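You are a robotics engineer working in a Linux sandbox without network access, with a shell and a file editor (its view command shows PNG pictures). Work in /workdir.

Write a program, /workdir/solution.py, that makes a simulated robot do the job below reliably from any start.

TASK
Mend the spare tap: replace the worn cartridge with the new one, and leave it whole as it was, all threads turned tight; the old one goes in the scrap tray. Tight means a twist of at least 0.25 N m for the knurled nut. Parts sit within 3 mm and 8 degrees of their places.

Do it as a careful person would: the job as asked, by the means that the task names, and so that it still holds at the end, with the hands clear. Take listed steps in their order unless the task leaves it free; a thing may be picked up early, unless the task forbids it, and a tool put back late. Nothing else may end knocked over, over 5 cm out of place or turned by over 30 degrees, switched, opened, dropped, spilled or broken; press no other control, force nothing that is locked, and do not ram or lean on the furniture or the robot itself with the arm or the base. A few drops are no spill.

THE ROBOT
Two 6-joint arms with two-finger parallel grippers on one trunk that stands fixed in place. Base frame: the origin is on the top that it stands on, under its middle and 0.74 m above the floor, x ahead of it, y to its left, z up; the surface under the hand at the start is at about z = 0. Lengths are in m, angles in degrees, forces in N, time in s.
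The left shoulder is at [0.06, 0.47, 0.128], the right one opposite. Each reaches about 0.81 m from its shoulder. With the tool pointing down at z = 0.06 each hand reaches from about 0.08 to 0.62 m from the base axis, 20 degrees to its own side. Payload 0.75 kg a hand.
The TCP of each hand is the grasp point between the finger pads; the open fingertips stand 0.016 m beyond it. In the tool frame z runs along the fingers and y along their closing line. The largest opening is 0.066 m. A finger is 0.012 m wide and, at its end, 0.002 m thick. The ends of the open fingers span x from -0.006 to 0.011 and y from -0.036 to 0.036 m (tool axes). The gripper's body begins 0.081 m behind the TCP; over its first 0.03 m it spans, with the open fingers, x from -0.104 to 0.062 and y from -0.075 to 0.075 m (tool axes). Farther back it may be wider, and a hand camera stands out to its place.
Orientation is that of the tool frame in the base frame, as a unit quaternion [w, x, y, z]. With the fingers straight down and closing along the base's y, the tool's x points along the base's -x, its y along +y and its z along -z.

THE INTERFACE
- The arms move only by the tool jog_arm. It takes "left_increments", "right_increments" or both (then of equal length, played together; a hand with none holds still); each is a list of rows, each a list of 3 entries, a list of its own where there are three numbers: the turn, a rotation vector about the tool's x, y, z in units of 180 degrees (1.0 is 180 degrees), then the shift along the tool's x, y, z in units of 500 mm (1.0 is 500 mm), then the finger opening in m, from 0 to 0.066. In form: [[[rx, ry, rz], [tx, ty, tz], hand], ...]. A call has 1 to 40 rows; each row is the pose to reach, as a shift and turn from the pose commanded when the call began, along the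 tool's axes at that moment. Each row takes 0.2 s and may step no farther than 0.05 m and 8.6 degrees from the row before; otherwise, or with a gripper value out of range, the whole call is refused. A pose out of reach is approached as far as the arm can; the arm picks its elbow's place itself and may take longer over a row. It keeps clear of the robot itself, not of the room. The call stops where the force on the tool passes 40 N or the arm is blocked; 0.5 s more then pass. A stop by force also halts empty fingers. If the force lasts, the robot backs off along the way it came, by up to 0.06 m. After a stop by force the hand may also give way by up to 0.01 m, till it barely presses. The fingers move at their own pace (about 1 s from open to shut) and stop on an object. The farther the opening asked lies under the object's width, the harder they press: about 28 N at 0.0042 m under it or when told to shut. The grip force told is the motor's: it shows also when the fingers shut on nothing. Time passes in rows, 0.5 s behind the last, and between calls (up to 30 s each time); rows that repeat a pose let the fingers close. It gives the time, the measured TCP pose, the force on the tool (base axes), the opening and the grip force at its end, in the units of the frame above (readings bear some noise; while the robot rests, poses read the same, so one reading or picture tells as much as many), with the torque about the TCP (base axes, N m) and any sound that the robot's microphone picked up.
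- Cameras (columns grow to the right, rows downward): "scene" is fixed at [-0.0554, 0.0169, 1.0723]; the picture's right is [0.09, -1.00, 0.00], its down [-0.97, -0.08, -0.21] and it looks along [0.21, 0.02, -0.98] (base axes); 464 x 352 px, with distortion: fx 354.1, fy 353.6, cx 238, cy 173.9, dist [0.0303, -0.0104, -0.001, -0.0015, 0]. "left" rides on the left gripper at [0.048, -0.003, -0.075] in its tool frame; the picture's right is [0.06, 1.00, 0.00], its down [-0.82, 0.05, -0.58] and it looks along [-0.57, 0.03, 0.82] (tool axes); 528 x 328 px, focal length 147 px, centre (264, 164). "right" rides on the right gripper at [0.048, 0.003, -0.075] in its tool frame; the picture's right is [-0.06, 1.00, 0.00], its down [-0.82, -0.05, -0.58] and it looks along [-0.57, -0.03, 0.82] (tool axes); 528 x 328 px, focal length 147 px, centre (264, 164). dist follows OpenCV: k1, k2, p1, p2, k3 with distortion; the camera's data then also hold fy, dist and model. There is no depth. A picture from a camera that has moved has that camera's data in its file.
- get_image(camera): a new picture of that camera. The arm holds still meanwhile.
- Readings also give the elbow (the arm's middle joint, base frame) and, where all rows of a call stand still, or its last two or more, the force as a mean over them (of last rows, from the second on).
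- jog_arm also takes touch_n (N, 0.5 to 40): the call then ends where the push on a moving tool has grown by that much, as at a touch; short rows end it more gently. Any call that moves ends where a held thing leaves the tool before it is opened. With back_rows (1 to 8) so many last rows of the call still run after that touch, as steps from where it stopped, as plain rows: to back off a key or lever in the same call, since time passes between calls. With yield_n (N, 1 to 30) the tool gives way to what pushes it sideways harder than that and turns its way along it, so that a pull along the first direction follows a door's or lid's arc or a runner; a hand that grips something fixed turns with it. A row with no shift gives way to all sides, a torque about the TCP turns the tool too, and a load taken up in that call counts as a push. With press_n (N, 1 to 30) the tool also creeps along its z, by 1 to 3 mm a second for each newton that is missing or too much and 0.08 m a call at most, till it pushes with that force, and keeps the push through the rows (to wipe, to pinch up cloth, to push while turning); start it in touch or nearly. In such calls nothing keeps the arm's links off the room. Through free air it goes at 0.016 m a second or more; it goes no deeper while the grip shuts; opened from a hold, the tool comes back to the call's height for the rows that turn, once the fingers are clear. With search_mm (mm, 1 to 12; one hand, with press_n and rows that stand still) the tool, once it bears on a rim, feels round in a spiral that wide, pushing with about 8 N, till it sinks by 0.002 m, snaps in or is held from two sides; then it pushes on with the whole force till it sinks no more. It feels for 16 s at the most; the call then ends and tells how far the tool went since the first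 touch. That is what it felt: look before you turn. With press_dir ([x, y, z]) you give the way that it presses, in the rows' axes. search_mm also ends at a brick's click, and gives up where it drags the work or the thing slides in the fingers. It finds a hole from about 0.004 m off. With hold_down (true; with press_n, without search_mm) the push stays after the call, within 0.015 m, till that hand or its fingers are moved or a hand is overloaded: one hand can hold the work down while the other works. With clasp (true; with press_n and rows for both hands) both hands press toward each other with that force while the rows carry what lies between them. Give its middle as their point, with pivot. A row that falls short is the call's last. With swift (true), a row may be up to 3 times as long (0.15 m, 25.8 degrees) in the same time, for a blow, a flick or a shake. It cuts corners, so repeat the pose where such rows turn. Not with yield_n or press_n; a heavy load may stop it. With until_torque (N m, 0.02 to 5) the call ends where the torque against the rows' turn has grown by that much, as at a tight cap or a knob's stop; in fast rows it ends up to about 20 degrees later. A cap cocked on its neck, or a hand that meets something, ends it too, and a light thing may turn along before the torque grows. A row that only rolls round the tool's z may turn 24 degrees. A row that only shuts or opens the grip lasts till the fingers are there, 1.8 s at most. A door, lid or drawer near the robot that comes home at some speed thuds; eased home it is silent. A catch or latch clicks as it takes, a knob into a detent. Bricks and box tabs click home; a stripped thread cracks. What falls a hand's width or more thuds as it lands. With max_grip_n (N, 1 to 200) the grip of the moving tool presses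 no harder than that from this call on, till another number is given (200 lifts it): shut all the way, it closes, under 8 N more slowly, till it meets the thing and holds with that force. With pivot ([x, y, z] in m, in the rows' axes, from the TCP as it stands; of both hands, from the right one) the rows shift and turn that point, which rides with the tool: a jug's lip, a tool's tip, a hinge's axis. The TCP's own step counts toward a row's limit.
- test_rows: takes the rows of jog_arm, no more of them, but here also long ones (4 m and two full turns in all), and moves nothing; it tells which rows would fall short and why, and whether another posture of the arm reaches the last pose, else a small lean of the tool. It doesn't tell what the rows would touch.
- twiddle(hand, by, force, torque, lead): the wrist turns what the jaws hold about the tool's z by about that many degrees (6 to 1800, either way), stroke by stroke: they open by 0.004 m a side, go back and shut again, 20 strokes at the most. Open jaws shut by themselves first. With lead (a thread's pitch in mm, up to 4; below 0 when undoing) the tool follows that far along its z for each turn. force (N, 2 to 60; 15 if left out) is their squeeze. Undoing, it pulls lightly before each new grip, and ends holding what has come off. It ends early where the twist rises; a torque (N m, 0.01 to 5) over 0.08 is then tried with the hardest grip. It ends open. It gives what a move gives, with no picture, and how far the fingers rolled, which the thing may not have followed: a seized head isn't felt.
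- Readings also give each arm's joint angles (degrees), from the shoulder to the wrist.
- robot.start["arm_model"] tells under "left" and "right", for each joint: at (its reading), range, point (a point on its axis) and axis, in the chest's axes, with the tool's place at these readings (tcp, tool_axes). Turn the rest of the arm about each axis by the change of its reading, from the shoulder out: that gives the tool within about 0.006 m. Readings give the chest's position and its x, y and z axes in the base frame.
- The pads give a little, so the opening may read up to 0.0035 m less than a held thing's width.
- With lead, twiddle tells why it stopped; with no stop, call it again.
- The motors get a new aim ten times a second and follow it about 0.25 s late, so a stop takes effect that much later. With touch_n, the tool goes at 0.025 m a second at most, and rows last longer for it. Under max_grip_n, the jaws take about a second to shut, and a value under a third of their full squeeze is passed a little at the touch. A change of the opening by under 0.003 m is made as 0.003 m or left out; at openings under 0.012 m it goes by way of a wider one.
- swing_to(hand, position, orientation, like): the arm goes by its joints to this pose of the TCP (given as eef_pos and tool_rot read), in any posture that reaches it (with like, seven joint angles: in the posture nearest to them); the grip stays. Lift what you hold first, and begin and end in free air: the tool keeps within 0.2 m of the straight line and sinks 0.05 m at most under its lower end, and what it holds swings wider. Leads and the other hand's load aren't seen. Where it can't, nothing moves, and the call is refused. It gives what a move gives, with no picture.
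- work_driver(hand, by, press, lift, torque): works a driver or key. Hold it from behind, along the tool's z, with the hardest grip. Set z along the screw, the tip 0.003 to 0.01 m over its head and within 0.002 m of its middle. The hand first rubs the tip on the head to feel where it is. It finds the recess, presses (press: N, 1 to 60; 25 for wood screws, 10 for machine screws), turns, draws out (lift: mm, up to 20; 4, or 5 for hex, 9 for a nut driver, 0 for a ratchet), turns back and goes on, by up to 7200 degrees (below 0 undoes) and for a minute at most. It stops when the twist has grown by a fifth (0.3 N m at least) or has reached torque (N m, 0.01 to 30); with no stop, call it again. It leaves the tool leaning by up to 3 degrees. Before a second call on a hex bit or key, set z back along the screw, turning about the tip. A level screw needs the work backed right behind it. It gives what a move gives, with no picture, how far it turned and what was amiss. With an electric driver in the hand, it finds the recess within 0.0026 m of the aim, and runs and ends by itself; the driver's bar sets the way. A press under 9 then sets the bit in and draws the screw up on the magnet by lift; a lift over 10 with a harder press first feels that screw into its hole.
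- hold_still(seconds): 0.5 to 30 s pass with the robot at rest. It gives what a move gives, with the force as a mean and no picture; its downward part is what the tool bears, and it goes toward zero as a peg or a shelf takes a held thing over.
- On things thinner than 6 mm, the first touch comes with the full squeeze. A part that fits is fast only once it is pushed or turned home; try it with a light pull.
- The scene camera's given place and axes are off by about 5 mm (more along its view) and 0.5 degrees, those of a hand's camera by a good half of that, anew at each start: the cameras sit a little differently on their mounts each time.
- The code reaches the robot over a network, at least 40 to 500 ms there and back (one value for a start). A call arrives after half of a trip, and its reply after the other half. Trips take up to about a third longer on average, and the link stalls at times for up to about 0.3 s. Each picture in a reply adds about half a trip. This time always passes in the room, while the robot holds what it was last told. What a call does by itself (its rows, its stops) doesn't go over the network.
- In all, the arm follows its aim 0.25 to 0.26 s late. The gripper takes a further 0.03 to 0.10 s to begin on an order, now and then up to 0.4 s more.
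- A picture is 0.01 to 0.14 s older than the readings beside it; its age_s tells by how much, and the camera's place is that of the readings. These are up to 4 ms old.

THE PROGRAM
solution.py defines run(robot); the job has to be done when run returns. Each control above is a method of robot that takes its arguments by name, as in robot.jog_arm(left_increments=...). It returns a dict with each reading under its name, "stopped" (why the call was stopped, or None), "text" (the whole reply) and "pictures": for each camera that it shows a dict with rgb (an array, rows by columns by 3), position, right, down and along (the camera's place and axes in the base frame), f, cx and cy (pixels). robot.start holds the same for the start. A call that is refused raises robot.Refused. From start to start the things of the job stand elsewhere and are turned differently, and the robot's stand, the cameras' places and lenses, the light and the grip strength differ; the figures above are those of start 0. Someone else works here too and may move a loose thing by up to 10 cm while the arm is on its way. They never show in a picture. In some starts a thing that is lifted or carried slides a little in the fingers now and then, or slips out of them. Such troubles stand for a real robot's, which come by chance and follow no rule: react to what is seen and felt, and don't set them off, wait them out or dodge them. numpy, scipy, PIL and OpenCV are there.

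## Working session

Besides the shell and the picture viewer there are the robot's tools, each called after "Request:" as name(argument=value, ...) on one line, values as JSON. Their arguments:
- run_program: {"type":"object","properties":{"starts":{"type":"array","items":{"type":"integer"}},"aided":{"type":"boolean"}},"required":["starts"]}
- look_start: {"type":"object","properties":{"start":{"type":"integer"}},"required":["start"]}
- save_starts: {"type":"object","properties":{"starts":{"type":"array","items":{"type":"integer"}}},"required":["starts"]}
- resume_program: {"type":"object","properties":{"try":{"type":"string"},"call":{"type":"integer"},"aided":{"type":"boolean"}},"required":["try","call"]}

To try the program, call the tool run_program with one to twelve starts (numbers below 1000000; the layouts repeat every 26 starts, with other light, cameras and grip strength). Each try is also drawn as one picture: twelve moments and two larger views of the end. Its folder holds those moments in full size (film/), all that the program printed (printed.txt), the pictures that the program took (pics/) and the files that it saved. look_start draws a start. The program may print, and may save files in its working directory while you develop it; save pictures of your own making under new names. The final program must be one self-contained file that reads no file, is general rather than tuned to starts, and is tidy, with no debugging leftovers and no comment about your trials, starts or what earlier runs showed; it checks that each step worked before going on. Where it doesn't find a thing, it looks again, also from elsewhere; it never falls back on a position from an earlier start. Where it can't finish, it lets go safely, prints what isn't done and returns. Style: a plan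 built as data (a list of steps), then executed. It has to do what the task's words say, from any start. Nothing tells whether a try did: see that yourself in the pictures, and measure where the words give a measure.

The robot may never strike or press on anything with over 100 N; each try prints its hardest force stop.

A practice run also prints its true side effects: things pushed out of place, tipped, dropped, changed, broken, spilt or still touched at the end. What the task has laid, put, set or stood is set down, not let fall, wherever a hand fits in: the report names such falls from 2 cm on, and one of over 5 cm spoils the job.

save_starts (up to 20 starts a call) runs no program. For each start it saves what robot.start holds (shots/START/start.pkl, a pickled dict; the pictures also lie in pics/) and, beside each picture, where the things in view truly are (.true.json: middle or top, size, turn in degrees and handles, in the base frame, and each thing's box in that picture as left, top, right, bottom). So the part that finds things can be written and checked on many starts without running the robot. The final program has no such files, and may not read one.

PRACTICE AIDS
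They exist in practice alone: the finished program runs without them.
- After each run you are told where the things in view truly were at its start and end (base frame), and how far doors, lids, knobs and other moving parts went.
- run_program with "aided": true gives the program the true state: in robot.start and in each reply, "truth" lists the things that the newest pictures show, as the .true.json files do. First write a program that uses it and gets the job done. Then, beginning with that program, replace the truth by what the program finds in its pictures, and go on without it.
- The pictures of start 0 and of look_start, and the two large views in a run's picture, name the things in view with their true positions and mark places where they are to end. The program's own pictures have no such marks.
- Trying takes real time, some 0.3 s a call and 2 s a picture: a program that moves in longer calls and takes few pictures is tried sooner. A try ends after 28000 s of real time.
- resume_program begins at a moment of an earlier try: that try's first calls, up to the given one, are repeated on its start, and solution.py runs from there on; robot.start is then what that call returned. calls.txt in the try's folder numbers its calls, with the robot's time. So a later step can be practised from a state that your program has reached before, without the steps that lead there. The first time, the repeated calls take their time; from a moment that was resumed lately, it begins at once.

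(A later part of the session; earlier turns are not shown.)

```bash
cd /workdir; cat src/d_arm.py src/e_grasps.py
```

```text
# ---------------------------------------------------------------- arms

OPEN = .066
TOUCH = 5.5  # N: more than the joints' friction shows
TUG = 11.
CRUISE = .24
APPROACH = .05  # from how far over a grasp the hand comes straight down
ELBOW_ROOM = .1  # how far the elbow may swing out behind the shoulder


class Arm:
    """One arm with its hand and camera.

    The hand truly leans against what the motors read, and the camera sits a little off its given
    place. Both are measured in pictures, and pose is the reading with that lean put right.
    """

    def __init__(self, robot, side):
        start = robot.start
        self.robot, self.side = robot, side
        self.outward = 1 if side == 'left' else -1
        model = start['arm_model'][side]
        self.shoulder = np.add(start['chest position'], model['point'][1])
        joints = [model['point'][k] for k in (1, 3, 5)] + [model['tcp']]
        self.lengths = np.linalg.norm(np.diff(joints, axis=0), axis=1)
        self.lean, self.leaning = np.eye(3), True
        self.opening = OPEN
        self.part = self.hold = self.span = None  # what it holds, that part's pose in the tool, and its width
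        self.ready = False  # whether that part is held as it is needed
        self.level = None  # the height at which this arm has felt the tap to stand
        self.note(start)
        view = View(start['pictures'][side])
        view.camera = self.given_mount = inverse(self.reading) @ view.camera
        model = fingers(self.width)
        found = view.fit(view.slide(np.eye(4), model, .007).pose, model, [.0025] * 3 + [.3] * 3,
                         view.camera[:3, 3], np.eye(4), (5, 3, 2, 1.5))
        self.mount = inverse(found.pose) @ self.given_mount

    def note(self, reply):
        w, x, y, z = reply[f'{self.side}_tool_rot']
        self.reading = pose(Rotation.from_quat([x, y, z, w]).as_matrix(), reply[f'{self.side}_eef_pos'])
        self.width = reply[f'{self.side}_width']
        self.force = np.array(reply[f'{self.side}_force'])
        self.twist = reply[f'{self.side}_ft_torque'][2]
        self.reply = reply

    @property
    def pose(self):
        return pose(self.lean @ self.reading[:3, :3], self.reading[:3, 3])

    @property
    def height(self):
        return self.reading[2, 3]

    def look(self):
        view = View(self.robot.get_image(camera=self.side)['pictures'][self.side])
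        self.reading = view.camera @ inverse(self.given_mount)
        view.camera = self.pose @ self.mount
        view.hide(self.pose, fingers(self.width))
        return view

    def rows(self, changes):
        return {f'{self.side}_increments': [[(turn_of(change) / 180).tolist(), (change[:3, 3] * 2).tolist(), self.opening]
                                            for change in changes]}

    def changes(self, targets):
        return [inverse(self.reading) @ pose(self.lean.T @ target[:3, :3], target[:3, 3]) for target in targets]

    def play(self, changes, **options):
        """Runs rows, given as changes of the tool frame; tells whether they were stopped."""
        self.note(self.robot.jog_arm(**self.rows(changes), **options))
        stopped = self.reply['stopped'] or ''
        if self.part and self.reply[f'{self.side}_grip_force'] < 5:
            self.note(self.robot.hold_still(seconds=1))
        if self.part and (self.width < self.span - .004 or 'left the tool' in stopped):
            slip, self.part = Slip(self.part, self.pose @ self.hold), None
            self.grip(OPEN)
            raise slip
        return bool(stopped)

    def joints(self, place):
        """Where the elbow and the wrist are with the tool at place."""
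        upper, fore, hand = self.lengths
        way = carried(place, -UP * hand) - self.shoulder
        span = np.linalg.norm(way)
        along = min((span ** 2 + upper ** 2 - fore ** 2) / (2 * span), upper)
        elbow = way * along / span + unit(UP - way * way[2] / span ** 2) * math.sqrt(upper ** 2 - along ** 2)
        return self.shoulder + elbow, self.shoulder + way

    def shortfall(self, place):
        """The level direction in which a pose has to give if it stretches or folds the arm too far; else None."""
        elbow, wrist = self.joints(place)
        out = unit((wrist - self.shoulder) * [1, 1, 0])
        if np.linalg.norm(wrist - self.shoulder) > sum(self.lengths[:2]) - .012:
            return -out
        if (self.shoulder - elbow) @ out > ELBOW_ROOM or unit(wrist - elbow) @ place[:3, 2] < -.5:
            return out
        return None

    def within(self, place):
        """The nearest pose to place that neither stretches nor folds the arm too far."""
        for _ in range(100):
            if (way := self.shortfall(place)) is None:
                break
            place = shift(*way * .005) @ place
        return place

    def hinge(self, place):
        """The axis round which the wrist is bent; its length is the sine of the bend."""
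        elbow, wrist = self.joints(place)
        return np.cross(unit(wrist - elbow), place[:3, 2])

    def rolled(self, place):
        return math.degrees(math.atan2(*self.hinge(place) @ place[:3, :2]))

    def reaches(self, place):
        """Whether a pose leaves all joints clear of their ends, and the wrist bent the usual way."""
        across = unit(np.cross(UP, self.joints(place)[1] - self.shoulder))
        return self.shortfall(place) is None and self.hinge(place) @ across > .2 and abs(self.rolled(place)) < 165

    def above(self, place):
        """Where the tool is clear of the table over place; a hand that cannot lean so up there is straightened."""
        high = raised(place, max(CRUISE, place[2, 3]))
        lean = lean_of(high @ turn((180, 0, 0)))
        for share in 0, .25, .5, .75, 1:
            tool = self.within(turn(lean * share, high[:3, 3]) @ high)
            if self.reaches(tool):
                break
        return tool

    def outlines(self, tool, *openings):
        """The points of the fingers, and those of the hand and forearm, on the way down to this pose."""
        hover = shift(z=APPROACH) @ tool
        top = self.above(hover)
        way = [tool, shift(z=APPROACH / 2) @ tool] + [between(hover, top, share) for share in (0, .2, .4, .6, .8)]
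        tips = np.vstack([PAD] + [blades(opening) for opening in openings])
        forearms = np.array([np.linspace(*self.joints(place), 12) for place in way])
        return (np.vstack([carried(place, tips) for place in way]),
                np.vstack([carried(place, HAND) for place in way]
                          + [(forearms[..., None, :] + circle(.035, -.035)[::8]).reshape(-1, 3)]))

    def move(self, *waypoints, pace=.03, **options):
        """Goes straight from waypoint to waypoint, by at most pace a row."""
        targets = [self.pose]
        for waypoint in waypoints:
            start = targets[-1]
            change = inverse(start) @ waypoint
            count = math.ceil(max(np.linalg.norm(change[:3, 3]) / pace, np.linalg.norm(turn_of(change)) / 8, 1))
            targets += [between(start, waypoint, (row + 1) / count) for row in range(count)]
        changes = [np.eye(4)] + self.changes(targets[1:])
        return any(self.play([inverse(changes[first]) @ change for change in changes[first + 1:first + 41]], **options)
                   for first in range(0, len(changes) - 1, 40))

    def travel(self, target, wary=False):
        """Goes over everything on the table and comes down to target; the joints' slack is then taken up."""
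        first, last = self.above(self.pose), self.above(shift(z=.012) @ target)
        middle = between(first, last, .5) @ turn(UP * 180 * (abs(self.rolled(first) - self.rolled(last)) > 180))
        way = [first, self.within(middle), last]
        if apart(self.pose, target) < .04 and np.linalg.norm(turn_of(target @ inverse(self.pose))) < 30:
            way = [shift(z=max(self.height - target[2, 3], .012)) @ target]
        stopped = self.move(*way) or self.move(target, **({'touch_n': 12} if wary else {}))
        miss = inverse(target) @ self.pose
        if stopped or np.linalg.norm(miss[:3, 3]) > .025 or np.linalg.norm(turn_of(miss)) > 9:
            raise Trouble(f'the {self.side} arm did not get to where it was sent')

    def grip(self, opening):
        self.opening = opening
        self.play([np.eye(4)])

    def lower(self, target, feel=0., play=.05):
        """Sinks to target, or by up to feel beyond it; tells whether something held the tool up.

        The last stretch is steered from the wrist, whose joints have the least slack, by at most play.
        """
        steered = np.zeros(3)
        while (left := self.height - target[2, 3] + feel) > .001:
            now = self.pose
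            miss, roll = (target - now)[:3, 3] * [.7, .7, 0], turn_of(target @ inverse(now)) * .7
            miss = np.clip(steered + miss, -play, play) - steered
            steered += miss
            if left > .02 + feel and play > .01:
                aim = shift(*miss - UP * min((left - feel) / 3, .012)) @ turn(roll, now[:3, 3]) @ now
            else:
                swing = np.degrees(np.cross(now[:3, 2], miss) / self.lengths[2])
                aim = (shift(z=-np.clip(left / 2, .0015, .003)) @ turn(swing, carried(now, -UP * self.lengths[2]))
                       @ turn(UP * roll[2] * (play > .01), now[:3, 3]) @ now)
            if self.move(aim) or self.force[2] > TOUCH:
                return True
        return False

    def rise(self, height, clear=.02):
        """Goes straight up to a height, steering till it has risen by clear; tells whether it came free."""
        start = self.pose
        for _ in range(8):
            if self.height < start[2, 3] + clear:
                self.move(shift(*(start - self.pose)[:2, 3] * .7, .007) @ self.pose)
                if self.force[2] < -TUG:
                    return False
        return not self.move(raised(start, height), pace=.012)

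    def ease(self):
        """Takes the push off the tool."""
        for _ in range(8):
            if self.force[2] > TOUCH:
                self.move(shift(z=np.clip(self.force[2] / 6000, .0015, .004)) @ self.pose)

    def press(self, force, **options):
        """Pushes straight down."""
        self.play([np.eye(4)] * 3, press_n=force, press_dir=(-self.pose[2, :3]).tolist(), **options)

    def roll(self, degrees, advance=0., pace=8., **options):
        """Rolls the tool about its own axis, and shifts it along that axis."""
        count = max(math.ceil(abs(degrees) / pace), 1)
        return self.play([shift(z=advance * share) @ turn(UP * degrees * share)
                          for share in np.arange(1, count + 1) / count], **options)

    def wind(self, angle):
        """Rolls the wrist to this angle from the middle of its range."""
        self.roll(angle - self.rolled(self.reading), pace=23.)

    def straighten(self, place):
        """Takes the hand's lean from a thing that must stand upright; gives that thing's pose put right."""
        correction = turn(lean_of(place), self.reading[:3, 3])
        self.lean = correction[:3, :3] @ self.lean
        self.leaning = np.linalg.norm(lean_of(place)) > 1.5
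        return correction @ place



# ---------------------------------------------------------------- grasps
# The fingers' closing line stays level. A hand that leans one way to take a part and the other way to set
# it down gives it a quarter turn: so a part that has fallen over is stood up again.

READY, UPRIGHT, ON_SIDE, OVERTURNED = range(4)  # how far a grasp gets a part; ready: held as it is needed
PITCHES = 0, -20, 20, -35, 40, 50
PITCH_RANGE = -35, 55  # beyond these the hand would meet the table

Grasp = namedtuple('Grasp', 'stage yaw pitch')
Righting = namedtuple('Righting', 'stage pitch lacking')


def holding(point, yaw=0., pitch=0.):
    """The tool's pose with its pads on a point."""
    return shift(*point) @ pointing_down(yaw, pitch) @ shift(*-PAD)


def opening_for(width):
    return min(width + .02, OPEN)


def is_lying(place):
    return 45 < tilt_of(place) < 155


def is_low(part, place):
    """Whether a part is taken with the fingertips on the ground."""
    return part.height < .05 and tilt_of(place) < 45


def grip_for(part, grasp):
    return part.grip if grasp.stage == READY else part.waist


def tool_for(part, place, grasp):
    """The tool's pose for a grasp. Its yaw counts from a lying part's axis, or from a lever or rib."""
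    facing = heading(place[:3, 2]) if is_lying(place) else heading(place[:3, 0]) * part.keyed
    if is_low(part, place):
        point = middle_of(part, place) + UP * (TIPS - PAD[2] - part.height / 2)
    else:
        point = carried(place, UP * grip_for(part, grasp).height)
    return holding(point, facing + grasp.yaw, grasp.pitch)


def righting(part, hold):
    """How a held part is best set down: how it then rests, the hand's pitch, and how far it has to tip by itself."""
    tilt = math.degrees(math.atan2(-hold[0, 2], -hold[2, 2]))
    ways = []
    for stage, goal in (UPRIGHT, 0), (ON_SIDE, 90), (ON_SIDE, -90), (OVERTURNED, 180):
        wanted = wrapped(tilt - goal)
        pitch = np.clip(wanted, *PITCH_RANGE)
        if abs(wanted - pitch) < (42 if part is HANDLE and stage == UPRIGHT else 21):
            ways.append(Righting(stage, pitch, wanted - pitch))
    return min(ways, key=lambda way: (way.stage * (part is not WORN), abs(way.pitch + way.lacking)))


def grasps(part, place, usual):
    """The grasps for a resting part, each with its cost; usual is the yaw and pitch that it needs at the tap."""
    tilt = tilt_of(place)
    yaws = (0, 180) if is_lying(place) else range(-180, 180, 15)
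    if part is HANDLE and not is_lying(place):
        yaws = (90, -90) if tilt > 90 else (0, 30, -30, 150, -150, 180)
    options = []
    for yaw in yaws:
        for pitch in {*PITCHES, usual[1]}:
            hold = inverse(tool_for(part, place, Grasp(UPRIGHT, yaw, pitch))) @ place
            stage, _, lacking = righting(part, hold)
            if part is HANDLE and tilt > 45 and hold[2, 2] < -.2:  # a finger would come down on the lever
                continue
            if part is WORN or tilt < 10 and pitch == usual[1] and (yaw == usual[0] or not part.keyed):
                stage = READY
            options.append((50 * stage + abs(lacking) + abs(pitch) / 3 + abs(yaw) / 15, Grasp(stage, yaw, pitch)))
    return sorted(options)


def placings(part, hold):
    """The ways to set a held part on the origin: its pose as it leaves the fingers, and at rest."""
    stage, pitch, lacking = righting(part, hold)
    turned = pose(hold[:3, :3])
    first = -heading((pointing_down(0, pitch) @ turned)[:3, 0]) if stage == UPRIGHT and part.keyed else 0
    for yaw in sorted(range(-180, 180, 30), key=abs):
        yield [laid(part, pointing_down(first + yaw, lean) @ turned, np.zeros(3)) for lean in (pitch, pitch + lacking)]
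```

```bash
cd /workdir; sed -n 1,345p src/f_job.py
```

```text
# ---------------------------------------------------------------- the job

Mark = namedtuple('Mark', 'name tint size height yaws least')
PLATE = Mark('tap', (5, 0, 0, 0, -1.1), (.12, .15), .015, range(-42, 43, 6), .15)
SCRAP = Mark('scrap tray', (0, 5, 0, 0, -.5), (.13, .11), .015, range(-45, 46, 15), .3)
FRESH = Mark('new cartridge', (5, 0, 0, 0, -1.5), (.03, .03), .02, [0], .15)
Sight = namedtuple('Sight', 'arm view relief fits')
HOVER = .228
LIKELY, SURE, CERTAIN = .25, .4, .52  # shares of a model's edges that are found in the picture
TIGHT = .46  # N m: the twist asked for, the wrist's own friction and a margin
STROKE = 300
THREAD = 900  # a nut that stops after less of a turn is not down on the cartridge
NUDGES = [(0, 0), (.0015, 0), (-.0015, 0), (0, .0015), (0, -.0015)]
OUTLOOKS = [(x, y, pitch) for x, pitch in ((.33, 0), (.24, -20)) for y in (-.33, -.11, .11, .33)]
TILES = TABLE[20:170:17, 30:380:17].reshape(-1, 3)


class Job:
    """What is known of the tap and the loose things, and the steps of the repair."""

    def __init__(self, robot):
        self.left, self.right = Arm(robot, 'left'), Arm(robot, 'right')
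        self.refusal = robot.Refused
        self.main = self.right  # the arm that works on the tap
        self.eye = None  # the arm that has last measured it
        self.mounted = [WORN] + STACK
        self.tap = self.leaflet = None
        self.bare = np.zeros(TABLE.shape[:2], bool)
        self.places = {}  # the last known pose of each loose part
        self.axes = {}  # which way up a part was left, unless it has fallen
        self.failures = []  # the tool's poses in the grasps that have failed since the last good one
        self.turned = 0

    # -------------------------------------------- the room

    @property
    def holder(self):
        return next((arm for arm in (self.left, self.right) if arm.part), None)

    def other(self, arm):
        return self.left if arm is self.right else self.right

    def nearer(self, place):
        return self.left if place[1, 3] > 0 else self.right

    def clear(self, arm):
        """Takes a hand out of the way."""
        home = shift(.3, .39 * arm.outward, .28) @ pointing_down()
        if np.linalg.norm((home - arm.pose)[:3, 3]) > .03:
            arm.travel(home)

    def things(self, but=None):
        """The poses and solids of all that is known to stand on the table."""
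        loose = [(place, PARTS[name].solids) for name, place in self.places.items() if not but or name != but.name]
        return [(np.eye(4), TRUNK), (self.tap, tap_model(self.mounted)), (self.leaflet, LEAFLET)] + loose

    def floor(self, point, doubt=0.):
        """The heights that the ground may have round a point: the table's, or that of the tap's plate."""
        plate = BODY[0].corners.max(0)
        outside = (abs(carried(inverse(self.tap), point)[:2]) - plate[:2]).max()
        return [.002] * int(outside >= -doubt) + [plate[2]] * int(outside < doubt)

    def failed_at(self, place):
        return [tool for tool in self.failures if apart(tool, place) < .035]

    def stretch(self, arm, yaw=None):
        """The hand's yaw against the tap, and how far it has to swing its fingers ahead to reach over it."""
        yaw = heading(self.tap[:3, 3] - arm.shoulder) - yaw_of(self.tap) if yaw is None else yaw
        for pitch in range(0, 55, 5):
            if arm.shortfall(raised(self.tap @ pointing_down(yaw, pitch), CRUISE + .01)) is None:
                return yaw, pitch
        raise Trouble(f'the tap is out of the {arm.side} arm\'s reach')

    def approach(self, arm, part):
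        """The hand's yaw and pitch at the tap for a part."""
        return self.stretch(arm, -90) if part is NEW else self.stretch(arm) if part is WORN else (0, 0)

    # -------------------------------------------- looking at the tap and the table

    def look(self, arm, fresh=False):
        """Takes a picture; a part in the fingers is measured in it, and then left out."""
        view = arm.look()
        if arm.part:
            found = fit_held(view, arm.pose, arm.hold, arm.part, fresh)
            if found.support > LIKELY:
                arm.hold = found.pose
            view.hide(arm.pose @ arm.hold, arm.part.solids)
        return view

    def look_from(self, arm, x, y, z, pitch=0.):
        self.clear(self.other(arm))
        arm.travel(arm.within(shift(x, y, z) @ pointing_down(0, pitch)))
        return self.look(arm)

    def sightings(self, mark, outlooks):
        """Looks for a patch of colour from one outlook after the other."""
        for arm, x, y in outlooks:
            view = self.look_from(arm, x, y, .27, -8)
            if mark is not PLATE:
                view.hide(self.tap, [Solid('plate', box((-.08, .08), (-.095, .095), (0, .02)))] + BODY[1:])
            found = view.patch(mark.tint, mark.size, mark.height, mark.yaws)
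            if found.support > mark.least:
                yield found.pose

    def find_tap(self):
        outlooks = [(self.right, .28, -.12), (self.left, .28, .12), (self.right, .2, -.22), (self.left, .36, .16)]
        for guess in self.sightings(PLATE, outlooks):
            arm = self.nearer(guess)
            view = self.look_from(arm, *guess[:2, 3], .25)
            found = fit_tap(view, guess, self.mounted, .05, np.arange(-48, 49, 6) - yaw_of(guess))
            if found.support > SURE:
                self.tap = arm.straighten(found.pose)
                self.main = self.nearer(self.tap)
                return
        raise Trouble('the tap is not to be seen')

    def over_tap(self, arm, yaw=0., pitch=0.):
        """Brings a hand to where its camera shows the whole tap."""
        self.clear(self.other(arm))
        hover = arm.within(raised(self.tap @ turn(UP * yaw) @ shift(-.004 * pitch) @ pointing_down(0, pitch), HOVER))
        change = inverse(hover) @ arm.pose
        if np.linalg.norm(change[:3, 3]) > .008 or np.linalg.norm(turn_of(change)) > 2:
            arm.travel(hover)

    def see_tap(self, arm, yaw=0., pitch=0.):
        """Measures the tap, and the hand's lean by it; gives the picture."""
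        reaches = iter([.012, .03, .12])
        reach = next(reaches)
        for _ in range(6):
            self.over_tap(arm, yaw, pitch)
            view = self.look(arm)
            guess, rise = (self.tap, .004) if arm.level is None else (raised(self.tap, arm.level), .0002)
            leans = (-5, 0, 5) if arm.leaning else (0,)
            found = best(fit_tap(view, turn((x, y, 0), arm.pose[:3, 3]) @ guess, self.mounted, reach,
                                 range(-30, 31, 6) if reach > .1 else (0,), rise) for x in leans for y in leans)
            if found.support < CERTAIN:
                reach = next(reaches, reach)
                continue
            before, self.tap = self.tap, arm.straighten(found.pose)
            view.camera, self.eye = arm.pose @ arm.mount, arm
            if abs(self.tap[1, 3]) > .04:
                self.main = self.nearer(self.tap)
            if apart(before, self.tap) < .012 and not arm.leaning:
                return view
            reach = .012
        raise Trouble('the tap does not look as it should')

    def find_leaflet(self):
        for ahead, pitch in (.02, 25), (.05, 15), (-.02, 35):
            view = self.look_from(self.main, self.tap[0, 3] + ahead, self.tap[1, 3], .26, pitch)
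            view.hide(self.tap, tap_model(self.mounted))
            support, self.leaflet = fit_leaflet(view, self.tap)
            if support > SURE:
                return
        raise Trouble('the leaflet is not to be seen')

    def map_table(self, arm=None, outlooks=((.24, .25, -8), (.35, .29, 0))):
        arm = arm or self.main
        for x, y, pitch in outlooks:
            view = self.look_from(arm, x, y * arm.outward, .28, pitch)
            view.hide(self.tap, tap_model(self.mounted))
            self.bare |= view.wood()

    def find_tray(self):
        arm = self.right
        for tray in self.sightings(SCRAP, [(arm, .21, -.24), (arm, .28, -.3), (arm, .26, -.14)]):
            return tray
        raise Trouble('the scrap tray is not to be seen')

    def find_new(self):
        arm = self.left
        for guess in self.sightings(FRESH, [(arm, .22, .2), (arm, .2, .12), (arm, .24, .3)]):
            if sight := self.find_loose(arm, NEW, guess):
                self.places[NEW.name] = sight.fits[0].pose
                return
        raise Trouble('the new cartridge is not to be seen')

    # -------------------------------------------- looking for a part

    def leave_out(self, view, part):
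        """Leaves all known things but this part out of a picture; gives their relief as the picture places them."""
        things = []
        for place, solids in self.things(part):
            found = view.slide(place, solids, .015)
            things.append((found.pose if found.support > SURE else place, solids))
        for place, solids in things:
            view.hide(place, [solid for solid in solids if solid.name != 'plate'])
        return Relief(things, self.bare | view.wood())

    def look_closely(self, arm, point, yaw=None):
        """Takes a picture of a point of the ground from as near as the hand gets; the tap is to hide nothing of it."""
        self.clear(self.other(arm))
        relief = Relief(self.things(), self.bare)
        to_tap, outward = self.tap[:3, 3] - point, heading(point - arm.shoulder)
        if yaw is None:
            yaw = heading(to_tap) if np.linalg.norm(to_tap) < .12 else 0
        tools = [shift(*point) @ pointing_down(*angles) @ shift(z=-distance) for distance in (.12, .15, .18, .21)
                 for angles in ((yaw, 0), (yaw, 20), (outward, 20), (outward, 40), (outward, -20))]
        free = (tool for tool in tools if arm.reaches(tool) and not relief.tightness(*arm.outlines(tool, OPEN)))
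        arm.opening = OPEN
        arm.travel(next(free, arm.above(tools[0])))
        return arm.look()

    def find_loose(self, arm, part, guess):
        """Looks whether a part is near a place, and how it may rest there; gives None if it is not."""
        middle = middle_of(part, guess)
        spots = [np.array([*middle[:2], height]) for height in self.floor(middle, .02)]
        view = self.look_closely(arm, spots[0])
        relief = self.leave_out(view, part)
        axis = self.axes.get(part.name)
        fits = ranked(Fit(support - .2 * (axis is not None and place[:3, 2] @ axis < .7), place)
                      for support, place in likely_poses(view, spots, part, .03))
        return Sight(arm, view, relief, fits[:5]) if fits[0].support > SURE else None

    def candidates(self, arm, part):
        """The places where a part seems to be, seen from over its last place and then from ever farther round it."""
        last = self.places[part.name][:2, 3]
        doubtful = []
        for x, y, pitch in sorted(OUTLOOKS + [(*last, 0)], key=lambda outlook: math.dist(outlook[:2], last)):
            view = self.look_from(arm if y * arm.outward > -.08 else self.other(arm), x, y, CRUISE, pitch)
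            self.leave_out(view, part)
            tiles = TILES[view.visible(view.project(np.eye(4), TILES)[0], np.zeros_like(view.hidden))]
            spots = [tile + UP * height for tile in tiles for height in self.floor(tile, .03)
                     if abs(tile[1] - y) < .22 and tile[0] < x + .16]
            fits = likely_poses(view, spots, part, .027)[:5]
            yield from (place for support, place in fits if support > CERTAIN)
            doubtful += [fit for fit in fits if LIKELY < fit.support <= CERTAIN]
        yield from (place for _, place in ranked(doubtful)[:8])

    def has_washer(self, view, place):
        """Whether the dark washer lies at place: a cartridge's top is blue or beige."""
        return abs(np.median(view.tints(carried(place, circle(.0135, WASHER.height)))[:, 0])) < .13

    def find_on_tap(self, arm, part):
        """The pose of a part that has fallen on to the tap, or None."""
        if len(self.failed_at(self.tap)) > 2:
            return None
        self.over_tap(arm, *self.approach(arm, part))
        view = arm.look()
        found = fit_hanging(view, self.tap @ shift(z=part.seat), part)
        there = found.support > CERTAIN and (part is not WASHER or self.has_washer(view, found.pose))
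        return found.pose if there else None

    def find_rib(self, sight):
        """The pose of the standing new cartridge by its rib, which is looked for from several sides; or None."""
        view, place = sight.view, sight.fits[0].pose
        for yaw in -30, -120, 60, None:
            rib = rib_of(view, place)
            if rib.support > .1:
                return rib.pose
            if yaw is not None:
                view = self.look_closely(sight.arm, place[:3, 3], yaw)
                place = fit_loose(view, place, NEW, .012).pose
        return None

    # -------------------------------------------- taking

    def take(self, arm, part, place, tool, grip, feel=0.):
        """Comes down on a part and grips it; with feel, the fingertips first find what it stands on."""
        self.failures.append(tool)
        if arm.lower(tool, feel):
            if arm.height > tool[2, 3] + .005 + feel / 3:
                arm.rise(arm.height + .05)
                raise Trouble(f'the fingers met something on their way to the {part.name}')
            place = shift(z=arm.height - tool[2, 3]) @ place
            arm.ease()
        opening = arm.opening
        arm.grip(0.)
        if abs(arm.width - grip.width + .001) > .003:
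            arm.grip(max(opening_for(arm.width), opening))
            arm.rise(arm.height + .05)
            raise Trouble(f'the fingers did not get the {part.name}')
        arm.part, arm.hold, arm.span = part, inverse(arm.pose) @ place, arm.width
        arm.hold[1, 3] -= carried(arm.hold, UP * grip.height)[1]
        self.places.pop(part.name, None)
        self.failures.clear()
        self.look(arm, True)
        return place

    def pull(self, arm, part, place, feel=0.):
        """Lifts a part off the tap; gives where it was found."""
        yaw, pitch = self.approach(arm, part)
        tool = holding(carried(place, UP * part.grip.height), yaw_of(self.tap) + yaw, pitch)
        arm.opening = .037 if feel else opening_for(part.grip.width)
        if apart(tool, arm.pose) > .015:
            arm.travel(raised(tool, max(HOVER, tool[2, 3] + .03)))
        place = self.take(arm, part, place, tool, part.grip, feel)
        arm.ready = part is WORN or tilt_of(place) < 8 and not (part.keyed and place[2, 3] > part.seat + .01)
        if self.mounted and self.mounted[-1].name == part.name:
            self.mounted.pop()
        if not arm.rise(HOVER + .01, part.entry):
            arm.lower(tool, .005)
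            self.release(arm)
            self.mounted.append(PARTS[part.name])
            raise Trouble(f'the {part.name} does not come off')
        return place

    def feasible(self, arm, part, place, relief, stage=OVERTURNED):
        """The grasps up to this stage that an arm can make: the cost of each, how tight it is, and the tool's pose."""
        for cost, grasp in grasps(part, place, self.approach(arm, part) if part is NEW else (0, 0)):
            tool, width = tool_for(part, place, grasp), grip_for(part, grasp).width
            if grasp.stage <= stage and arm.reaches(tool) and arm.reaches(shift(z=APPROACH) @ tool):
                tightness = relief.tightness(*arm.outlines(tool, width, opening_for(width)))
                if tightness < len(Relief.MARGINS):
                    yield cost, tightness, grasp, tool

    def choose(self, sight, part, place, least):
        """The best grasp from the least stage on, and how tight it is. The fingers want even ground to come down on."""
        arm, view = sight.arm, copy.deepcopy(sight.view)
        view.hide(place, part.solids)
        lowest = carried(place, corners_of(part.solids))[:, 2].min()
        half = part.waist.width / 2
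        landing = box(np.linspace(-.012, .012, 7), np.outer([-1, 1], half + np.arange(.004, .026, .003)).flat, [0])
        around = view.tints(np.vstack([circle(half + gap, lowest) for gap in (.008, .016, .024)])
                            + middle_of(part, place) * [1, 1, 0])
        options = []
        for cost, tightness, grasp, tool in self.feasible(arm, part, place, sight.relief):
            tints = view.tints(carried(standing([*carried(tool, PAD)[:2], lowest], heading(tool[:3, 1]) + 90), landing))
            clutter = np.sum(~alike(tints - np.median(around, 0))) / len(landing) if len(around) else 0
            failed = sum(np.linalg.norm(turn_of(inverse(tool) @ other)) < 25 for other in self.failed_at(tool))
            cost += (0, 12, 60, 150)[tightness] + 400 * max(clutter - .06, 0) * (tool[2, 3] < lowest + .045) + 40 * failed
            if grasp.stage >= least:
                options.append((cost, grasp, tightness))
        if not options:
            self.failures.append(place)
            raise Trouble(f'there is no way to take the {part.name}')
        return min(options)[1:]

    def pick(self, sight, part):
        """Takes a loose part. A second look, from over the grasp, settles how it rests."""
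        arm = sight.arm
        self.axes.pop(part.name, None)
        for looks in 1, 2, 3:
            place, least = sight.fits[0].pose, READY
            self.places[part.name] = place
            if part is NEW and tilt_of(place) < 10:
                rib = self.find_rib(sight)
                place, least = (place, UPRIGHT) if rib is None else (rib, READY)
            grasp, tightness = self.choose(sight, part, place, least)
            tool, grip = tool_for(part, place, grasp), grip_for(part, grasp)
            arm.opening = opening_for(grip.width)
            top = carried(place, corners_of(part.solids))[:, 2].max()
            arm.travel(raised(tool, top + .044), tightness > 0)
            view = arm.look()
```

```bash
cd /workdir; sed -n 345,690p src/f_job.py
```

```text
            view = arm.look()
            relief = self.leave_out(view, part)
            again = [fit_loose(view, fit.pose, part, .01) for fit in sight.fits]
            fits = [Fit((looks * old.support + new.support) / (looks + 1), new.pose) for old, new in zip(sight.fits, again)]
            sight = Sight(arm, view, relief, ranked(fits))
            if sight.fits[0] is fits[0]:
                break
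        if sight.fits[0] is not fits[0] or again[0].support < SURE:
            self.failures += [tool] * 2
            raise Trouble(f'the {part.name} is not as it seemed')
        yaw = yaw_of(place if part is NEW else fits[0].pose) if part.keyed else grasp.yaw
        place = self.grounded(view, part, fits[0].pose, yaw) if tilt_of(place) < 10 else fits[0].pose
        self.take(arm, part, place, tool_for(part, place, grasp), grip, .02 * is_low(part, place))
        arm.ready = grasp.stage == READY
        arm.move(shift(z=APPROACH) @ arm.pose, pace=.012)

    def grounded(self, view, part, place, yaw):
        """The pose of a standing part; the ground tells the height of a low one better than a picture does."""
        rise = min((height - place[2, 3] for height in self.floor(place[:3, 3], .01)), key=abs)
        if is_low(part, place) and abs(rise) < .012:
            place = along_sight(view, place, rise)
        return standing(place[:3, 3], yaw)

    def search(self, arm, part, guesses):
        """Looks closely at these places in turn, with the other hand where only that could take a part."""
        relief, seen = Relief(self.things(part), self.bare), []
        for guess in guesses:
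            if len(self.failed_at(guess)) < 4 and all(apart(guess, place) > .025 for place in seen):
                seen.append(guess)
                hand = next((hand for hand in (arm, self.other(arm)) if any(self.feasible(hand, part, guess, relief))), arm)
                if hand.leaning:
                    self.see_tap(hand, *self.stretch(hand))
                if sight := self.find_loose(hand, part, guess):
                    return sight
        return None

    def fetch(self, arm, part):
        """Takes a loose part in some way, wherever it has got to."""
        last = self.places[part.name]
        middle = middle_of(part, last)
        below = laid(part, pose(last[:3, :3]), np.array([*middle[:2], self.floor(middle)[0]]))
        sight = apart(last, self.tap) > .04 and self.search(arm, part, [below])
        if not sight and (place := self.find_on_tap(arm, part)) is not None:
            self.pull(arm, part, place)
        elif sight := sight or self.search(arm, part, self.candidates(arm, part)):
            self.pick(sight, part)
        else:
            self.failures.clear()
            raise Trouble(f'the {part.name} is not to be seen')

    def obtain(self, arm, part):
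        """Gets a loose part into this hand as it is needed; till then it is set down and taken anew."""
        for _ in range(8):
            if arm.part and arm.ready:
                return
            if self.holder:
                self.park(arm)
            if arm.leaning or arm is not self.eye:
                self.see_tap(arm, *self.approach(arm, part))
            self.fetch(arm, part)
        raise Trouble(f'the {part.name} cannot be taken as it has to be held')

    # -------------------------------------------- setting down

    def release(self, arm, height=HOVER):
        arm.ease()
        part, arm.part = arm.part, None
        top = carried(arm.pose @ arm.hold, corners_of(part.solids))[:, 2].max()
        arm.grip(opening_for(arm.span + .001))
        if part is HANDLE and tilt_of(arm.pose @ arm.hold) > 20:  # a finger is beside or under the lever
            arm.move(arm.pose @ shift(z=-.04), pace=.004)
        arm.rise(max(height, arm.height + .02), top + TIPS - arm.height)

    def set_down(self, arm, place, rest):
        """Sets the held part at place, by touch; there it is to tip into the pose rest."""
        part, target = arm.part, place @ inverse(arm.hold)
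        arm.travel(shift(z=APPROACH) @ target)
        self.look(arm)
        target = raised(target, max((place @ inverse(arm.hold))[2, 3], TIPS))
        if not arm.lower(target, .02) or arm.height > target[2, 3] + .012:
            arm.rise(arm.height + APPROACH, 0)
            self.bare &= np.linalg.norm((TABLE - place[:3, 3])[..., :2], axis=-1) > .025
            raise Trouble(f'the {part.name} does not come to rest where it should')
        self.places[part.name] = shift(*(arm.pose @ arm.hold - place)[:2, 3]) @ rest
        self.axes[part.name] = rest[:3, 2]
        self.release(arm, max(arm.height + APPROACH, part.height + .04))

    def can_set(self, arm, place, relief, tightness):
        tool = place @ inverse(arm.hold)
        return (arm.reaches(tool) and arm.reaches(shift(z=APPROACH) @ tool)
                and relief.tightness(*arm.outlines(tool, opening_for(arm.span))) <= tightness)

    def parking(self, arm, taker):
        """Where to set the held part, near the tap, so that taker can take it and get it further; or None."""
        part, relief = arm.part, Relief(self.things(), self.bare)
        stage = righting(part, arm.hold).stage - (taker is arm)
        out, offset = np.linalg.norm((TABLE - arm.shoulder)[..., :2], axis=-1), TABLE - self.tap[:3, 3]
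        away = np.linalg.norm(offset, axis=-1)
        handy = (out > .25) & (out < (.5 if taker is arm else .6)) & (TABLE[..., 0] < .46) & (abs(TABLE[..., 1]) < .43)
        handy &= (away > .135) & (relief.room > max(part.waist.width, .03) / 2) & (np.indices(away.shape) % 2 == 0).all(0)
        spots = TABLE[handy][np.argsort((away + 2 * np.clip(-.03 - offset[..., 0], 0, None))[handy])]
        for tightness, gap in enumerate((.008, .004, 0)):
            for place, rest in placings(part, arm.hold):
                tips = carried(place @ inverse(arm.hold), blades(opening_for(arm.span)))
                outline = np.vstack([carried(rest, corners_of(part.solids)), tips[tips[:, 2] < .04]])
                for spot in spots:
                    there = shift(*spot)
                    if (relief.room[shadow(outline + spot) > 0].min() > gap and self.can_set(arm, there @ place, relief, tightness)
                            and any(way[1] <= tightness for way in self.feasible(taker, part, there @ rest, relief, stage))):
                        return there @ place, there @ rest
        return None

    def park(self, taker):
        """Sets what is held on a free spot of the table."""
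        arm = self.holder
        for outlooks in (), ((.24, .25, -8), (.35, .29, 0)), ((.3, .15, 0), (.3, .4, 0)):
            self.map_table(arm, outlooks)
            if placing := self.parking(arm, taker):
                return self.set_down(arm, *placing)
        raise Trouble(f'there is no room for the {arm.part.name}')

    # -------------------------------------------- taking apart

    def get(self, arm, part):
        """Takes the topmost part from the tap, or from where it has fallen."""
        if part.name in self.places:
            self.fetch(arm, part)
        elif not self.holder:
            self.see_tap(arm, *self.approach(arm, part))
            seat = self.mounted[-1].seat
            place = self.pull(arm, part, self.tap @ shift(z=seat), .006 if part is RING else 0.)
            if part is RING:
                arm.level = place[2, 3] - seat

    def take_off(self, part):
        if self.mounted[-1] is NUT is part:
            self.undo_nut()
        self.get(self.main, part)
        self.park(self.main)

    def around_nut(self, arm):
        self.see_tap(arm)
        arm.opening = OPEN
        if arm.lower(self.tap @ shift(z=NUT.seat + .013 + PAD[2]) @ pointing_down()):
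            arm.rise(HOVER)
            raise Trouble('the fingers met something on their way to the nut')

    def grip_nut(self, arm, angle):
        """Takes a new grip on the nut, with the wrist wound to this angle."""
        if arm.opening < OPEN:
            arm.grip(OPEN)
        arm.wind(angle)
        arm.grip(0.)
        if abs(arm.width - NUT.grip.width) > .003:
            self.leave_nut(arm)
            raise Trouble('the fingers did not get the nut')

    def leave_nut(self, arm):
        arm.grip(OPEN)
        arm.wind(0)
        arm.rise(HOVER)

    def undo_nut(self):
        arm = self.main
        self.around_nut(arm)
        for _ in range(5):
            self.grip_nut(arm, STROKE / 2)
            arm.roll(-STROKE, -PITCH * STROKE / 360)
        self.leave_nut(arm)
        self.mounted[-1], self.turned = LOOSE_NUT, 0

    def scrap(self):
        arm = self.right
        tray = self.find_tray()
        self.get(arm, WORN)
        self.obtain(arm, WORN)
        relief, outward = Relief(self.things(), self.bare), unit((tray[:3, 3] - arm.shoulder) * [1, 1, 0])
        ways = [shift(*tray[:2, 3] + outward[:2] * further, .004) @ turn(UP * heading(outward)) @ place
                for place, _ in placings(WORN, arm.hold) for further in (0, .012, .024)]
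        place = min(ways, key=lambda way: sum(not self.can_set(arm, way, relief, tightness) for tightness in range(3)))
        self.set_down(arm, place, place)
        tray, sight = self.find_tray(), self.find_loose(arm, WORN, self.places[WORN.name])
        if not sight or np.linalg.norm((middle_of(WORN, sight.fits[0].pose) - tray[:3, 3])[:2]) > .045:
            raise Trouble('the worn cartridge is not in the scrap tray')
        self.places[WORN.name] = sight.fits[0].pose

    # -------------------------------------------- rebuilding

    def aim(self, arm, part):
        """Brings the held part over the tap and measures both; gives the tool's pose with the part seated."""
        seat = shift(z=part.seat)
        arm.travel(raised(self.tap @ seat @ inverse(arm.hold), CRUISE if part is NEW else HOVER))
        view, model = self.look(arm), tap_model(self.mounted)
        spread = [.003, .003, .001 if arm.level is None else .0001, .5, .5, 1]
        found = view.fit(view.slide(self.tap, model, .006).pose, model, spread, carried(self.tap, UP * .14))
        if found.support < SURE:
            self.see_tap(arm, *self.approach(arm, part))
            raise Trouble('the tap is not where it was')
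        self.tap = shift(*carried(found.pose, UP * .14) - carried(self.tap, UP * .14)) @ self.tap
        return self.tap @ seat @ inverse(arm.hold)

    def seat(self, arm, part, target):
        """Feels the held part down to its seat; tells whether it got there."""
        def home():
            return arm.height < target[2, 3] + part.slack

        if not arm.lower(shift(z=part.entry) @ target):
            arm.lower(target, .007, .002)
        if not home() and part in (NEW, LOOSE_NUT, HANDLE) and arm.height < target[2, 3] + part.entry + .008:
            arm.press(8., search_mm=4)
            for yaw in (4, -8, 12, -16, 8) if part.keyed else ():
                if not home():
                    arm.ease()
                    arm.move(turn(UP * yaw, (arm.pose @ arm.hold)[:3, 3]) @ arm.pose)
                    arm.lower(target, .007, 0.)
        return home() and apart(arm.pose, target) < .007

    def put_on(self, part):
        arm = self.left if part is NEW else self.main
        if self.mounted[-1:] != [part]:
            self.obtain(arm, part)
            for nudge in NUDGES:
                if self.seat(arm, part, self.aim(arm, part) @ shift(*nudge)):
                    break
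                arm.rise(HOVER, part.entry / 2)
            else:
                self.park(arm)
                del self.axes[part.name]
                raise Trouble(f'the {part.name} does not go on')
            self.mounted.append(part)
            self.release(arm)
        self.check_top(arm)

    def check_top(self, arm):
        """Looks whether the topmost part is on its seat."""
        part = self.mounted[-1]
        try:
            view = self.see_tap(arm, *self.approach(arm, part))
            model = only(tap_model(self.mounted), part.solids[0].name)
            found = view.fit(self.tap, model, [.0007, .0007, .0007, .1, .1, 3], carried(self.tap, UP * .15), reaches=(2, 1.5))
            there = self.has_washer(view, self.tap @ shift(z=part.seat)) if part is WASHER else found.support > .45
        except Trouble:
            there = False
        if not there:
            self.places[self.mounted.pop().name] = self.tap
            raise Trouble(f'the {part.name} is not on its seat')

    def do_up_nut(self):
        arm = self.main
        self.around_nut(arm)
        for _ in range(9):
            self.grip_nut(arm, -STROKE / 2)
            start = arm.rolled(arm.reading)
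            snug = arm.roll(STROKE, PITCH * STROKE / 360, until_torque=.12)
            self.turned += arm.rolled(arm.reading) - start
            if snug and self.tighten(arm, TIGHT if self.turned > THREAD else TIGHT / 2):
                break
        else:
            self.leave_nut(arm)
            raise Trouble('the knurled nut does not get tight')
        self.leave_nut(arm)
        if self.turned <= THREAD:
            self.undo_nut()
            raise Trouble('the knurled nut has jammed on its thread')
        self.mounted[-1] = NUT

    def tighten(self, arm, twist):
        """Turns the nut on by small steps; tells whether the twist got there."""
        self.grip_nut(arm, -60)
        for _ in range(25):
            arm.play([turn(UP * 3)] * 2)
            if arm.twist > twist:
                return True
        return False

    def snap_dome(self):
        arm = self.main
        arm.grip(.03)
        self.see_tap(arm)
        heard = ''
        if arm.lower(self.tap @ shift(z=DOME.seat + DOME.height + TIPS) @ pointing_down() @ shift(-PAD[0]), .006):
            for force in 15, 20, 25, 30, 30:
                if 'snap' not in heard:
                    arm.press(force)
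                    heard += arm.reply['text']
        arm.ease()
        arm.rise(HOVER)
        if 'snap' not in heard:
            raise Trouble('the dome cover does not snap home')

    # -------------------------------------------- going through the plan

    def attempt(self, step):
        """Carries out a step, anew after each mishap; tells whether it is done."""
        for _ in range(12):
            try:
                step.action(self, *step.arguments)
                return True
            except (Trouble, self.refusal, ValueError, IndexError) as trouble:
                print(f'{step.words}: {trouble}')
                if isinstance(trouble, Slip):
                    self.places[trouble.part.name] = trouble.place
                    self.axes.pop(trouble.part.name, None)
        return False

    def stand_back(self):
        """Puts down what is still held and takes both hands clear."""
        self.attempt(Step('put down what is held', lambda job: job.holder and job.park(job.holder)))
        for arm in self.left, self.right:
            self.attempt(Step('stand back', Job.clear, [arm]))


Step = namedtuple('Step', 'words action arguments', defaults=((),))
PLAN = [Step('find the tap', Job.find_tap),
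        Step('find the leaflet', Job.find_leaflet),
        Step('look for room on the table', Job.map_table),
        Step('take off the mixer handle', Job.take_off, [HANDLE]),
        Step('take off the dome cover', Job.take_off, [DOME]),
        Step('take off the limiter ring', Job.take_off, [RING]),
        Step('undo the knurled nut', Job.undo_nut),
        Step('take off the knurled nut', Job.take_off, [NUT]),
        Step('take off the thrust washer', Job.take_off, [WASHER]),
        Step('find the new cartridge', Job.find_new),
        Step('put the worn cartridge in the scrap tray', Job.scrap),
        Step('put in the new cartridge', Job.put_on, [NEW]),
        Step('put on the thrust washer', Job.put_on, [WASHER]),
        Step('put on the knurled nut', Job.put_on, [LOOSE_NUT]),
        Step('turn the knurled nut tight', Job.do_up_nut),
        Step('put on the limiter ring', Job.put_on, [RING]),
        Step('put on the dome cover', Job.put_on, [DOME]),
        Step('push the dome cover home', Job.snap_dome),
        Step('put on the mixer handle', Job.put_on, [HANDLE])]


def run(robot):
    job = Job(robot)
    left = list(PLAN)
    while left and job.attempt(left[0]):
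        left.pop(0)
    job.stand_back()
    print('Not done: ' + '; '.join(step.words for step in left) if left else 'The tap is mended.')
```

```bash
cd /workdir; cat dev/x_drop.py; cat ev; cat lg; cat ed.py; cat tmp/off.py; cat tmp/data.py
```

```text
def EXTRA(job):
    rnd = random.Random(int(job.tap[0, 3] * 1e6)); tags = []
    def tag(*a): tags.append((job.left.robot.n,) + a); pickle.dump(tags, open('tags.pkl', 'wb'))
    def truth_of(part, arm):
        for t in arm.robot.truth or []:
            if t['name'] == part.name and 'centre' in t: return t
    def safe(arm, tool):
        return arm.reaches(tool) and job.is_free(shift(z=-.02) @ tool, OPEN, WORN) and np.linalg.norm(arm.joints(tool)[1][:2] - arm.shoulder[:2]) < .5
    def drop(arm, part, goal):
        start = raised(arm.pose, CRUISE); way = (goal - start)[:3, 3] * [1, 1, 0]
        share = rnd.uniform(.45, 1); n = 5
        if rnd.random() < .65:
            end = shift(*way * share) @ start; first = shift(*-unit(way) * min(.12, np.linalg.norm(way) * share)) @ end
        else:
            end = shift(*way) @ raised(start, rnd.uniform(.09, .16)); first = raised(end, CRUISE)
            if rnd.random() < .5: first, end = end, first
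        end, first = arm.within(end), arm.within(first)
        arm.travel(first); arm.part = None
        rows = arm.rows(arm.changes([between(first, end, (k + 1) / n) for k in range(n)]))
        for row in rows[arm.side + '_increments'][3:]: row[2] = OPEN
        arm.opening = OPEN; arm.note(arm.robot.jog_arm(**rows)); arm.note(arm.robot.hold_still(seconds=3))
        at = arm.pose; arm.travel(arm.above(arm.within(standing([*at[:2, 3], .24]) @ pointing_down()))); arm.look(); tag('survey', part.name, at); t = truth_of(part, arm)
        if not t:
            arm.robot.get_image(camera='scene'); t = truth_of(part, arm)
        _print(part.name, 'from', at[:3, 3] * 1000, 'to', t and ([round(x * 1000) for x in t['centre']], t.get('tilt')))
        if not t or t['centre'][2] < -.01: return
        c = np.array(t['centre']); who = arm if arm.reaches(shift(c[0], c[1], .12) @ pointing_down()) else job.other(arm); job.clear(job.other(who))
        for back, pitches, yaws in ((.1, (0, 25, 45), (0, 45, -45, 90, -90)), (.055, (0, 25, 45), rnd.sample(range(-180, 180, 30), 12)), (.055, (rnd.choice((45, -35)), 25), rnd.sample(range(-180, 180, 30), 12))):
            for tool in [shift(*c + UP * back) @ pointing_down(y, p) for p in pitches for y in yaws]:
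                if safe(who, tool):
                    who.opening = OPEN; who.travel(tool); who.look(); tag('close', part.name); break
    arm = job.main
    for pitch in 25, 35:
        arm.travel(arm.within(shift(job.tap[0, 3] + .02, job.tap[1, 3], .26) @ pointing_down(0, pitch))); arm.look(); tag('leaflet')
    for part in HANDLE, DOME, RING, NUT, WASHER, WORN, NEW:
        try:
            arm = job.right if part is WORN else job.left if part is NEW else job.main
            if part is NUT: job.undo_nut()
            if part is NEW:
                job.find_new(); job.fetch(arm, NEW); goal = job.tap @ shift(0, .07)
            else:
                if part is WORN: goal = job.find_tray()
                job.get(arm, part)
                if part is not WORN: goal = job.table.spot(arm, part, job.tap, job.things()) @ shift(rnd.uniform(-.03, .05), rnd.uniform(0, .08) * arm.outward)
            drop(arm, part, goal)
        except Trouble as e:
            _print(part.name, e)
            if not isinstance(e, Slip): break
    for arm in job.left, job.right:
        job.clear(job.other(arm))
        for x, y in (.2, .1), (.2, .25), (.35, .3):
            arm.travel(arm.within(shift(x, y * arm.outward, .24) @ pointing_down(0, -8))); arm.look(); tag('all')
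    job.robot_end = [job.clear(a) for a in (job.left, job.right)]
#!/bin/bash
# ev RUN: per try, the calls per step, the seat results, the weak fits and all mishaps
python3 - "$@" <<'P'
import sys,re,glob
for d in sorted(glob.glob('/workdir/runs/%s*'%sys.argv[1])):
    out=[];n=0;step=None;cur=[]
    for l in open(d+'/log.txt'):
        m=re.match(r'\s*#(\d+)',l)
        if m: n=int(m.group(1))
        m=re.match(r'== step (\d+) at call (\d+)',l)
        if m: out.append('\n  ' * 0 + '|%s@%s'%m.groups()); continue
        if l.startswith('!!'): out.append('#%d!%s'%(n,l.split(': ',1)[-1].strip()))
        if '< seat False' in l: out.append('MISS#%d'%n)
        m=re.match(r'\s+(fit_\w+|rib_of) ([\d.]+)',l)
        if m and len(sys.argv)>2 and (m.group(1)!='fit_tap'): out.append('%s%s'%(m.group(1)[4],m.group(2)[1:]))
        if 'tint' in l: out.append(l.strip().replace(' ',''))
        if 'stopped' in l and 'torque' not in l: out.append('STOP#%d'%n)
    print(d.split('/')[-1],' '.join(out),'END',n)
P
#!/bin/bash
# lg run_dir [keep words]: the log, with only the named things of the truth
python3 - "$@" <<'P'
import sys,re,glob
d=glob.glob('/workdir/runs/%s*'%sys.argv[1])[0]; keep=sys.argv[2].split(',') if len(sys.argv)>2 else []
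lo,hi=(int(sys.argv[3]),int(sys.argv[4])) if len(sys.argv)>4 else (0,9999); n=0
for l in open(d+'/log.txt'):
    l=l.rstrip(); m=re.match(r'\s*#(\d+)',l)
    if m: n=int(m.group(1))
    if not lo<=n<=hi: continue
    if ' look ' in l:
        a,b=l.split(' look ',1); l=a+' look '+'; '.join(t for t in b.split('; ') if t.split(' ')[0] in keep)
    l=re.sub(r", 'press_dir': \[[^]]*\]",'',l)
    print(re.sub(r' +',' ',l).replace('[ ','[')[:330])
P
def edit(p,*pairs):
    p='/workdir/src/'+p if '/' not in p else p
    s=open(p).read()
    for a,b in pairs:
        assert s.count(a)==1,(s.count(a),a)
        s=s.replace(a,b)
    open(p,'w').write(s)
def between(p,a,b,new):
    p='/workdir/src/'+p
    s=open(p).read(); assert s.count(a)==1,(s.count(a),a); i=s.index(a); j=s.index(b,i+1) if b else len(s)
    open(p,'w').write(s[:i]+new+s[j:])
import sys, pickle, glob, json, time
from PIL import Image
for _f in sorted(glob.glob('/workdir/src/*.py')): exec(open(_f).read())
np.set_printoptions(precision=2,suppress=True,linewidth=220,floatmode='fixed',sign=' ')
def qpose(rd,h):
    q=rd[h+'_tool_rot']; return pose(Rotation.from_quat([q[1],q[2],q[3],q[0]]).as_matrix(),rd[h+'_eef_pos'])
def overlay(v,rgb,items,s=3,box=(150,10,380,230),title=''):
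    im=((rgb/255.)**.7*255).astype(np.uint8); im=cv2.resize(im,None,fx=s,fy=s,interpolation=cv2.INTER_CUBIC)
    for place,solids in items:
      P,px,nr,ct,_=v.edges(place,solids)
      if not len(P): continue
      ms,ws=v.nearest_edge(px,nr,ct,1.5)
      for q,m,w in zip(px,ms,ws):
        c=(0,255,0) if w>.25 and abs(m)<.5 else (255,255,0) if w>.25 and abs(m)<1 else (255,0,255)
        cv2.circle(im,tuple(np.round(((q+.5)*s-.5)*8).astype(int)),7,c,-1,cv2.LINE_AA,3)
    im=np.ascontiguousarray(im[box[1]*s:box[3]*s,box[0]*s:box[2]*s]); cv2.putText(im,title,(3,14),0,.5,(0,255,255),1); return im
def grid(ims,n,out='/workdir/tmp/a.png'):
    h=max(i.shape[0] for i in ims); w=max(i.shape[1] for i in ims)
    W=np.zeros((h*((len(ims)+n-1)//n),w*n,3),np.uint8)
    for k,i in enumerate(ims): W[k//n*h:k//n*h+i.shape[0],k%n*w:k%n*w+i.shape[1]]=i
    Image.fromarray(W).save(out)
def start_truth(s):
    T={}
    for f in glob.glob(f'/workdir/shots/{s%26}/pics/*.true.json'):
        for t in json.load(open(f))['things']:
            if 'centre' in t: T[t['name']]=t
    y=T['spare tap']['yaw']+90; a=np.array(T['spare tap']['centre'][:2])+.03*np.array([np.cos(np.radians(y)),np.sin(np.radians(y))])
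    P={k:standing([*t['centre'][:2],0],t.get('yaw',0)+90) for k,t in T.items()}; P['tap']=standing([*a,0],y); return P
def load(f):
    d=pickle.load(open(f,'rb')); v=View(d['pic']); v.camera=d['pose']@d['mount']; v.hide(d['pose'],fingers(d['width'])); v.rgb=d['pic']['rgb']; v.d=d; v.tool=d['pose']; return v
def looks(run,s): return sorted(glob.glob(f'/workdir/runs/{run:03d}_start{s}/v*.pkl'))
exec(open('/workdir/tmp/off.py').read())
def truth_in(v,name):
    return next((t for t in v.d['truth'] or [] if t['name']==name and 'centre' in t),None)
def samples(name,kinds=('close',),runs='034'):
    for d in sorted(glob.glob('/workdir/runs/%s_*'%runs)):
        for t in pickle.load(open(d+'/tags.pkl','rb')):
            if t[1] in kinds and (len(t)<3 or t[2]==name):
                v=load(d+'/v%03d.pkl'%t[0]); v.tag='%s:%d'%(d.split('start')[1],t[0]); v.extra=t[3:]; v.start=int(d.split('start')[1]); tr=truth_in(v,name)
                if tr: yield v,tr
def crop(v,c,half=32,s=3,items=(),title=''):
    p=v.project(np.eye(4),[c])[0][0]; x=int(np.clip(p[0],half,528-half)); y=int(np.clip(p[1],half,328-half))
    return overlay(v,v.rgb,items,s,(x-half,y-half,x+half,y+half),title)
```

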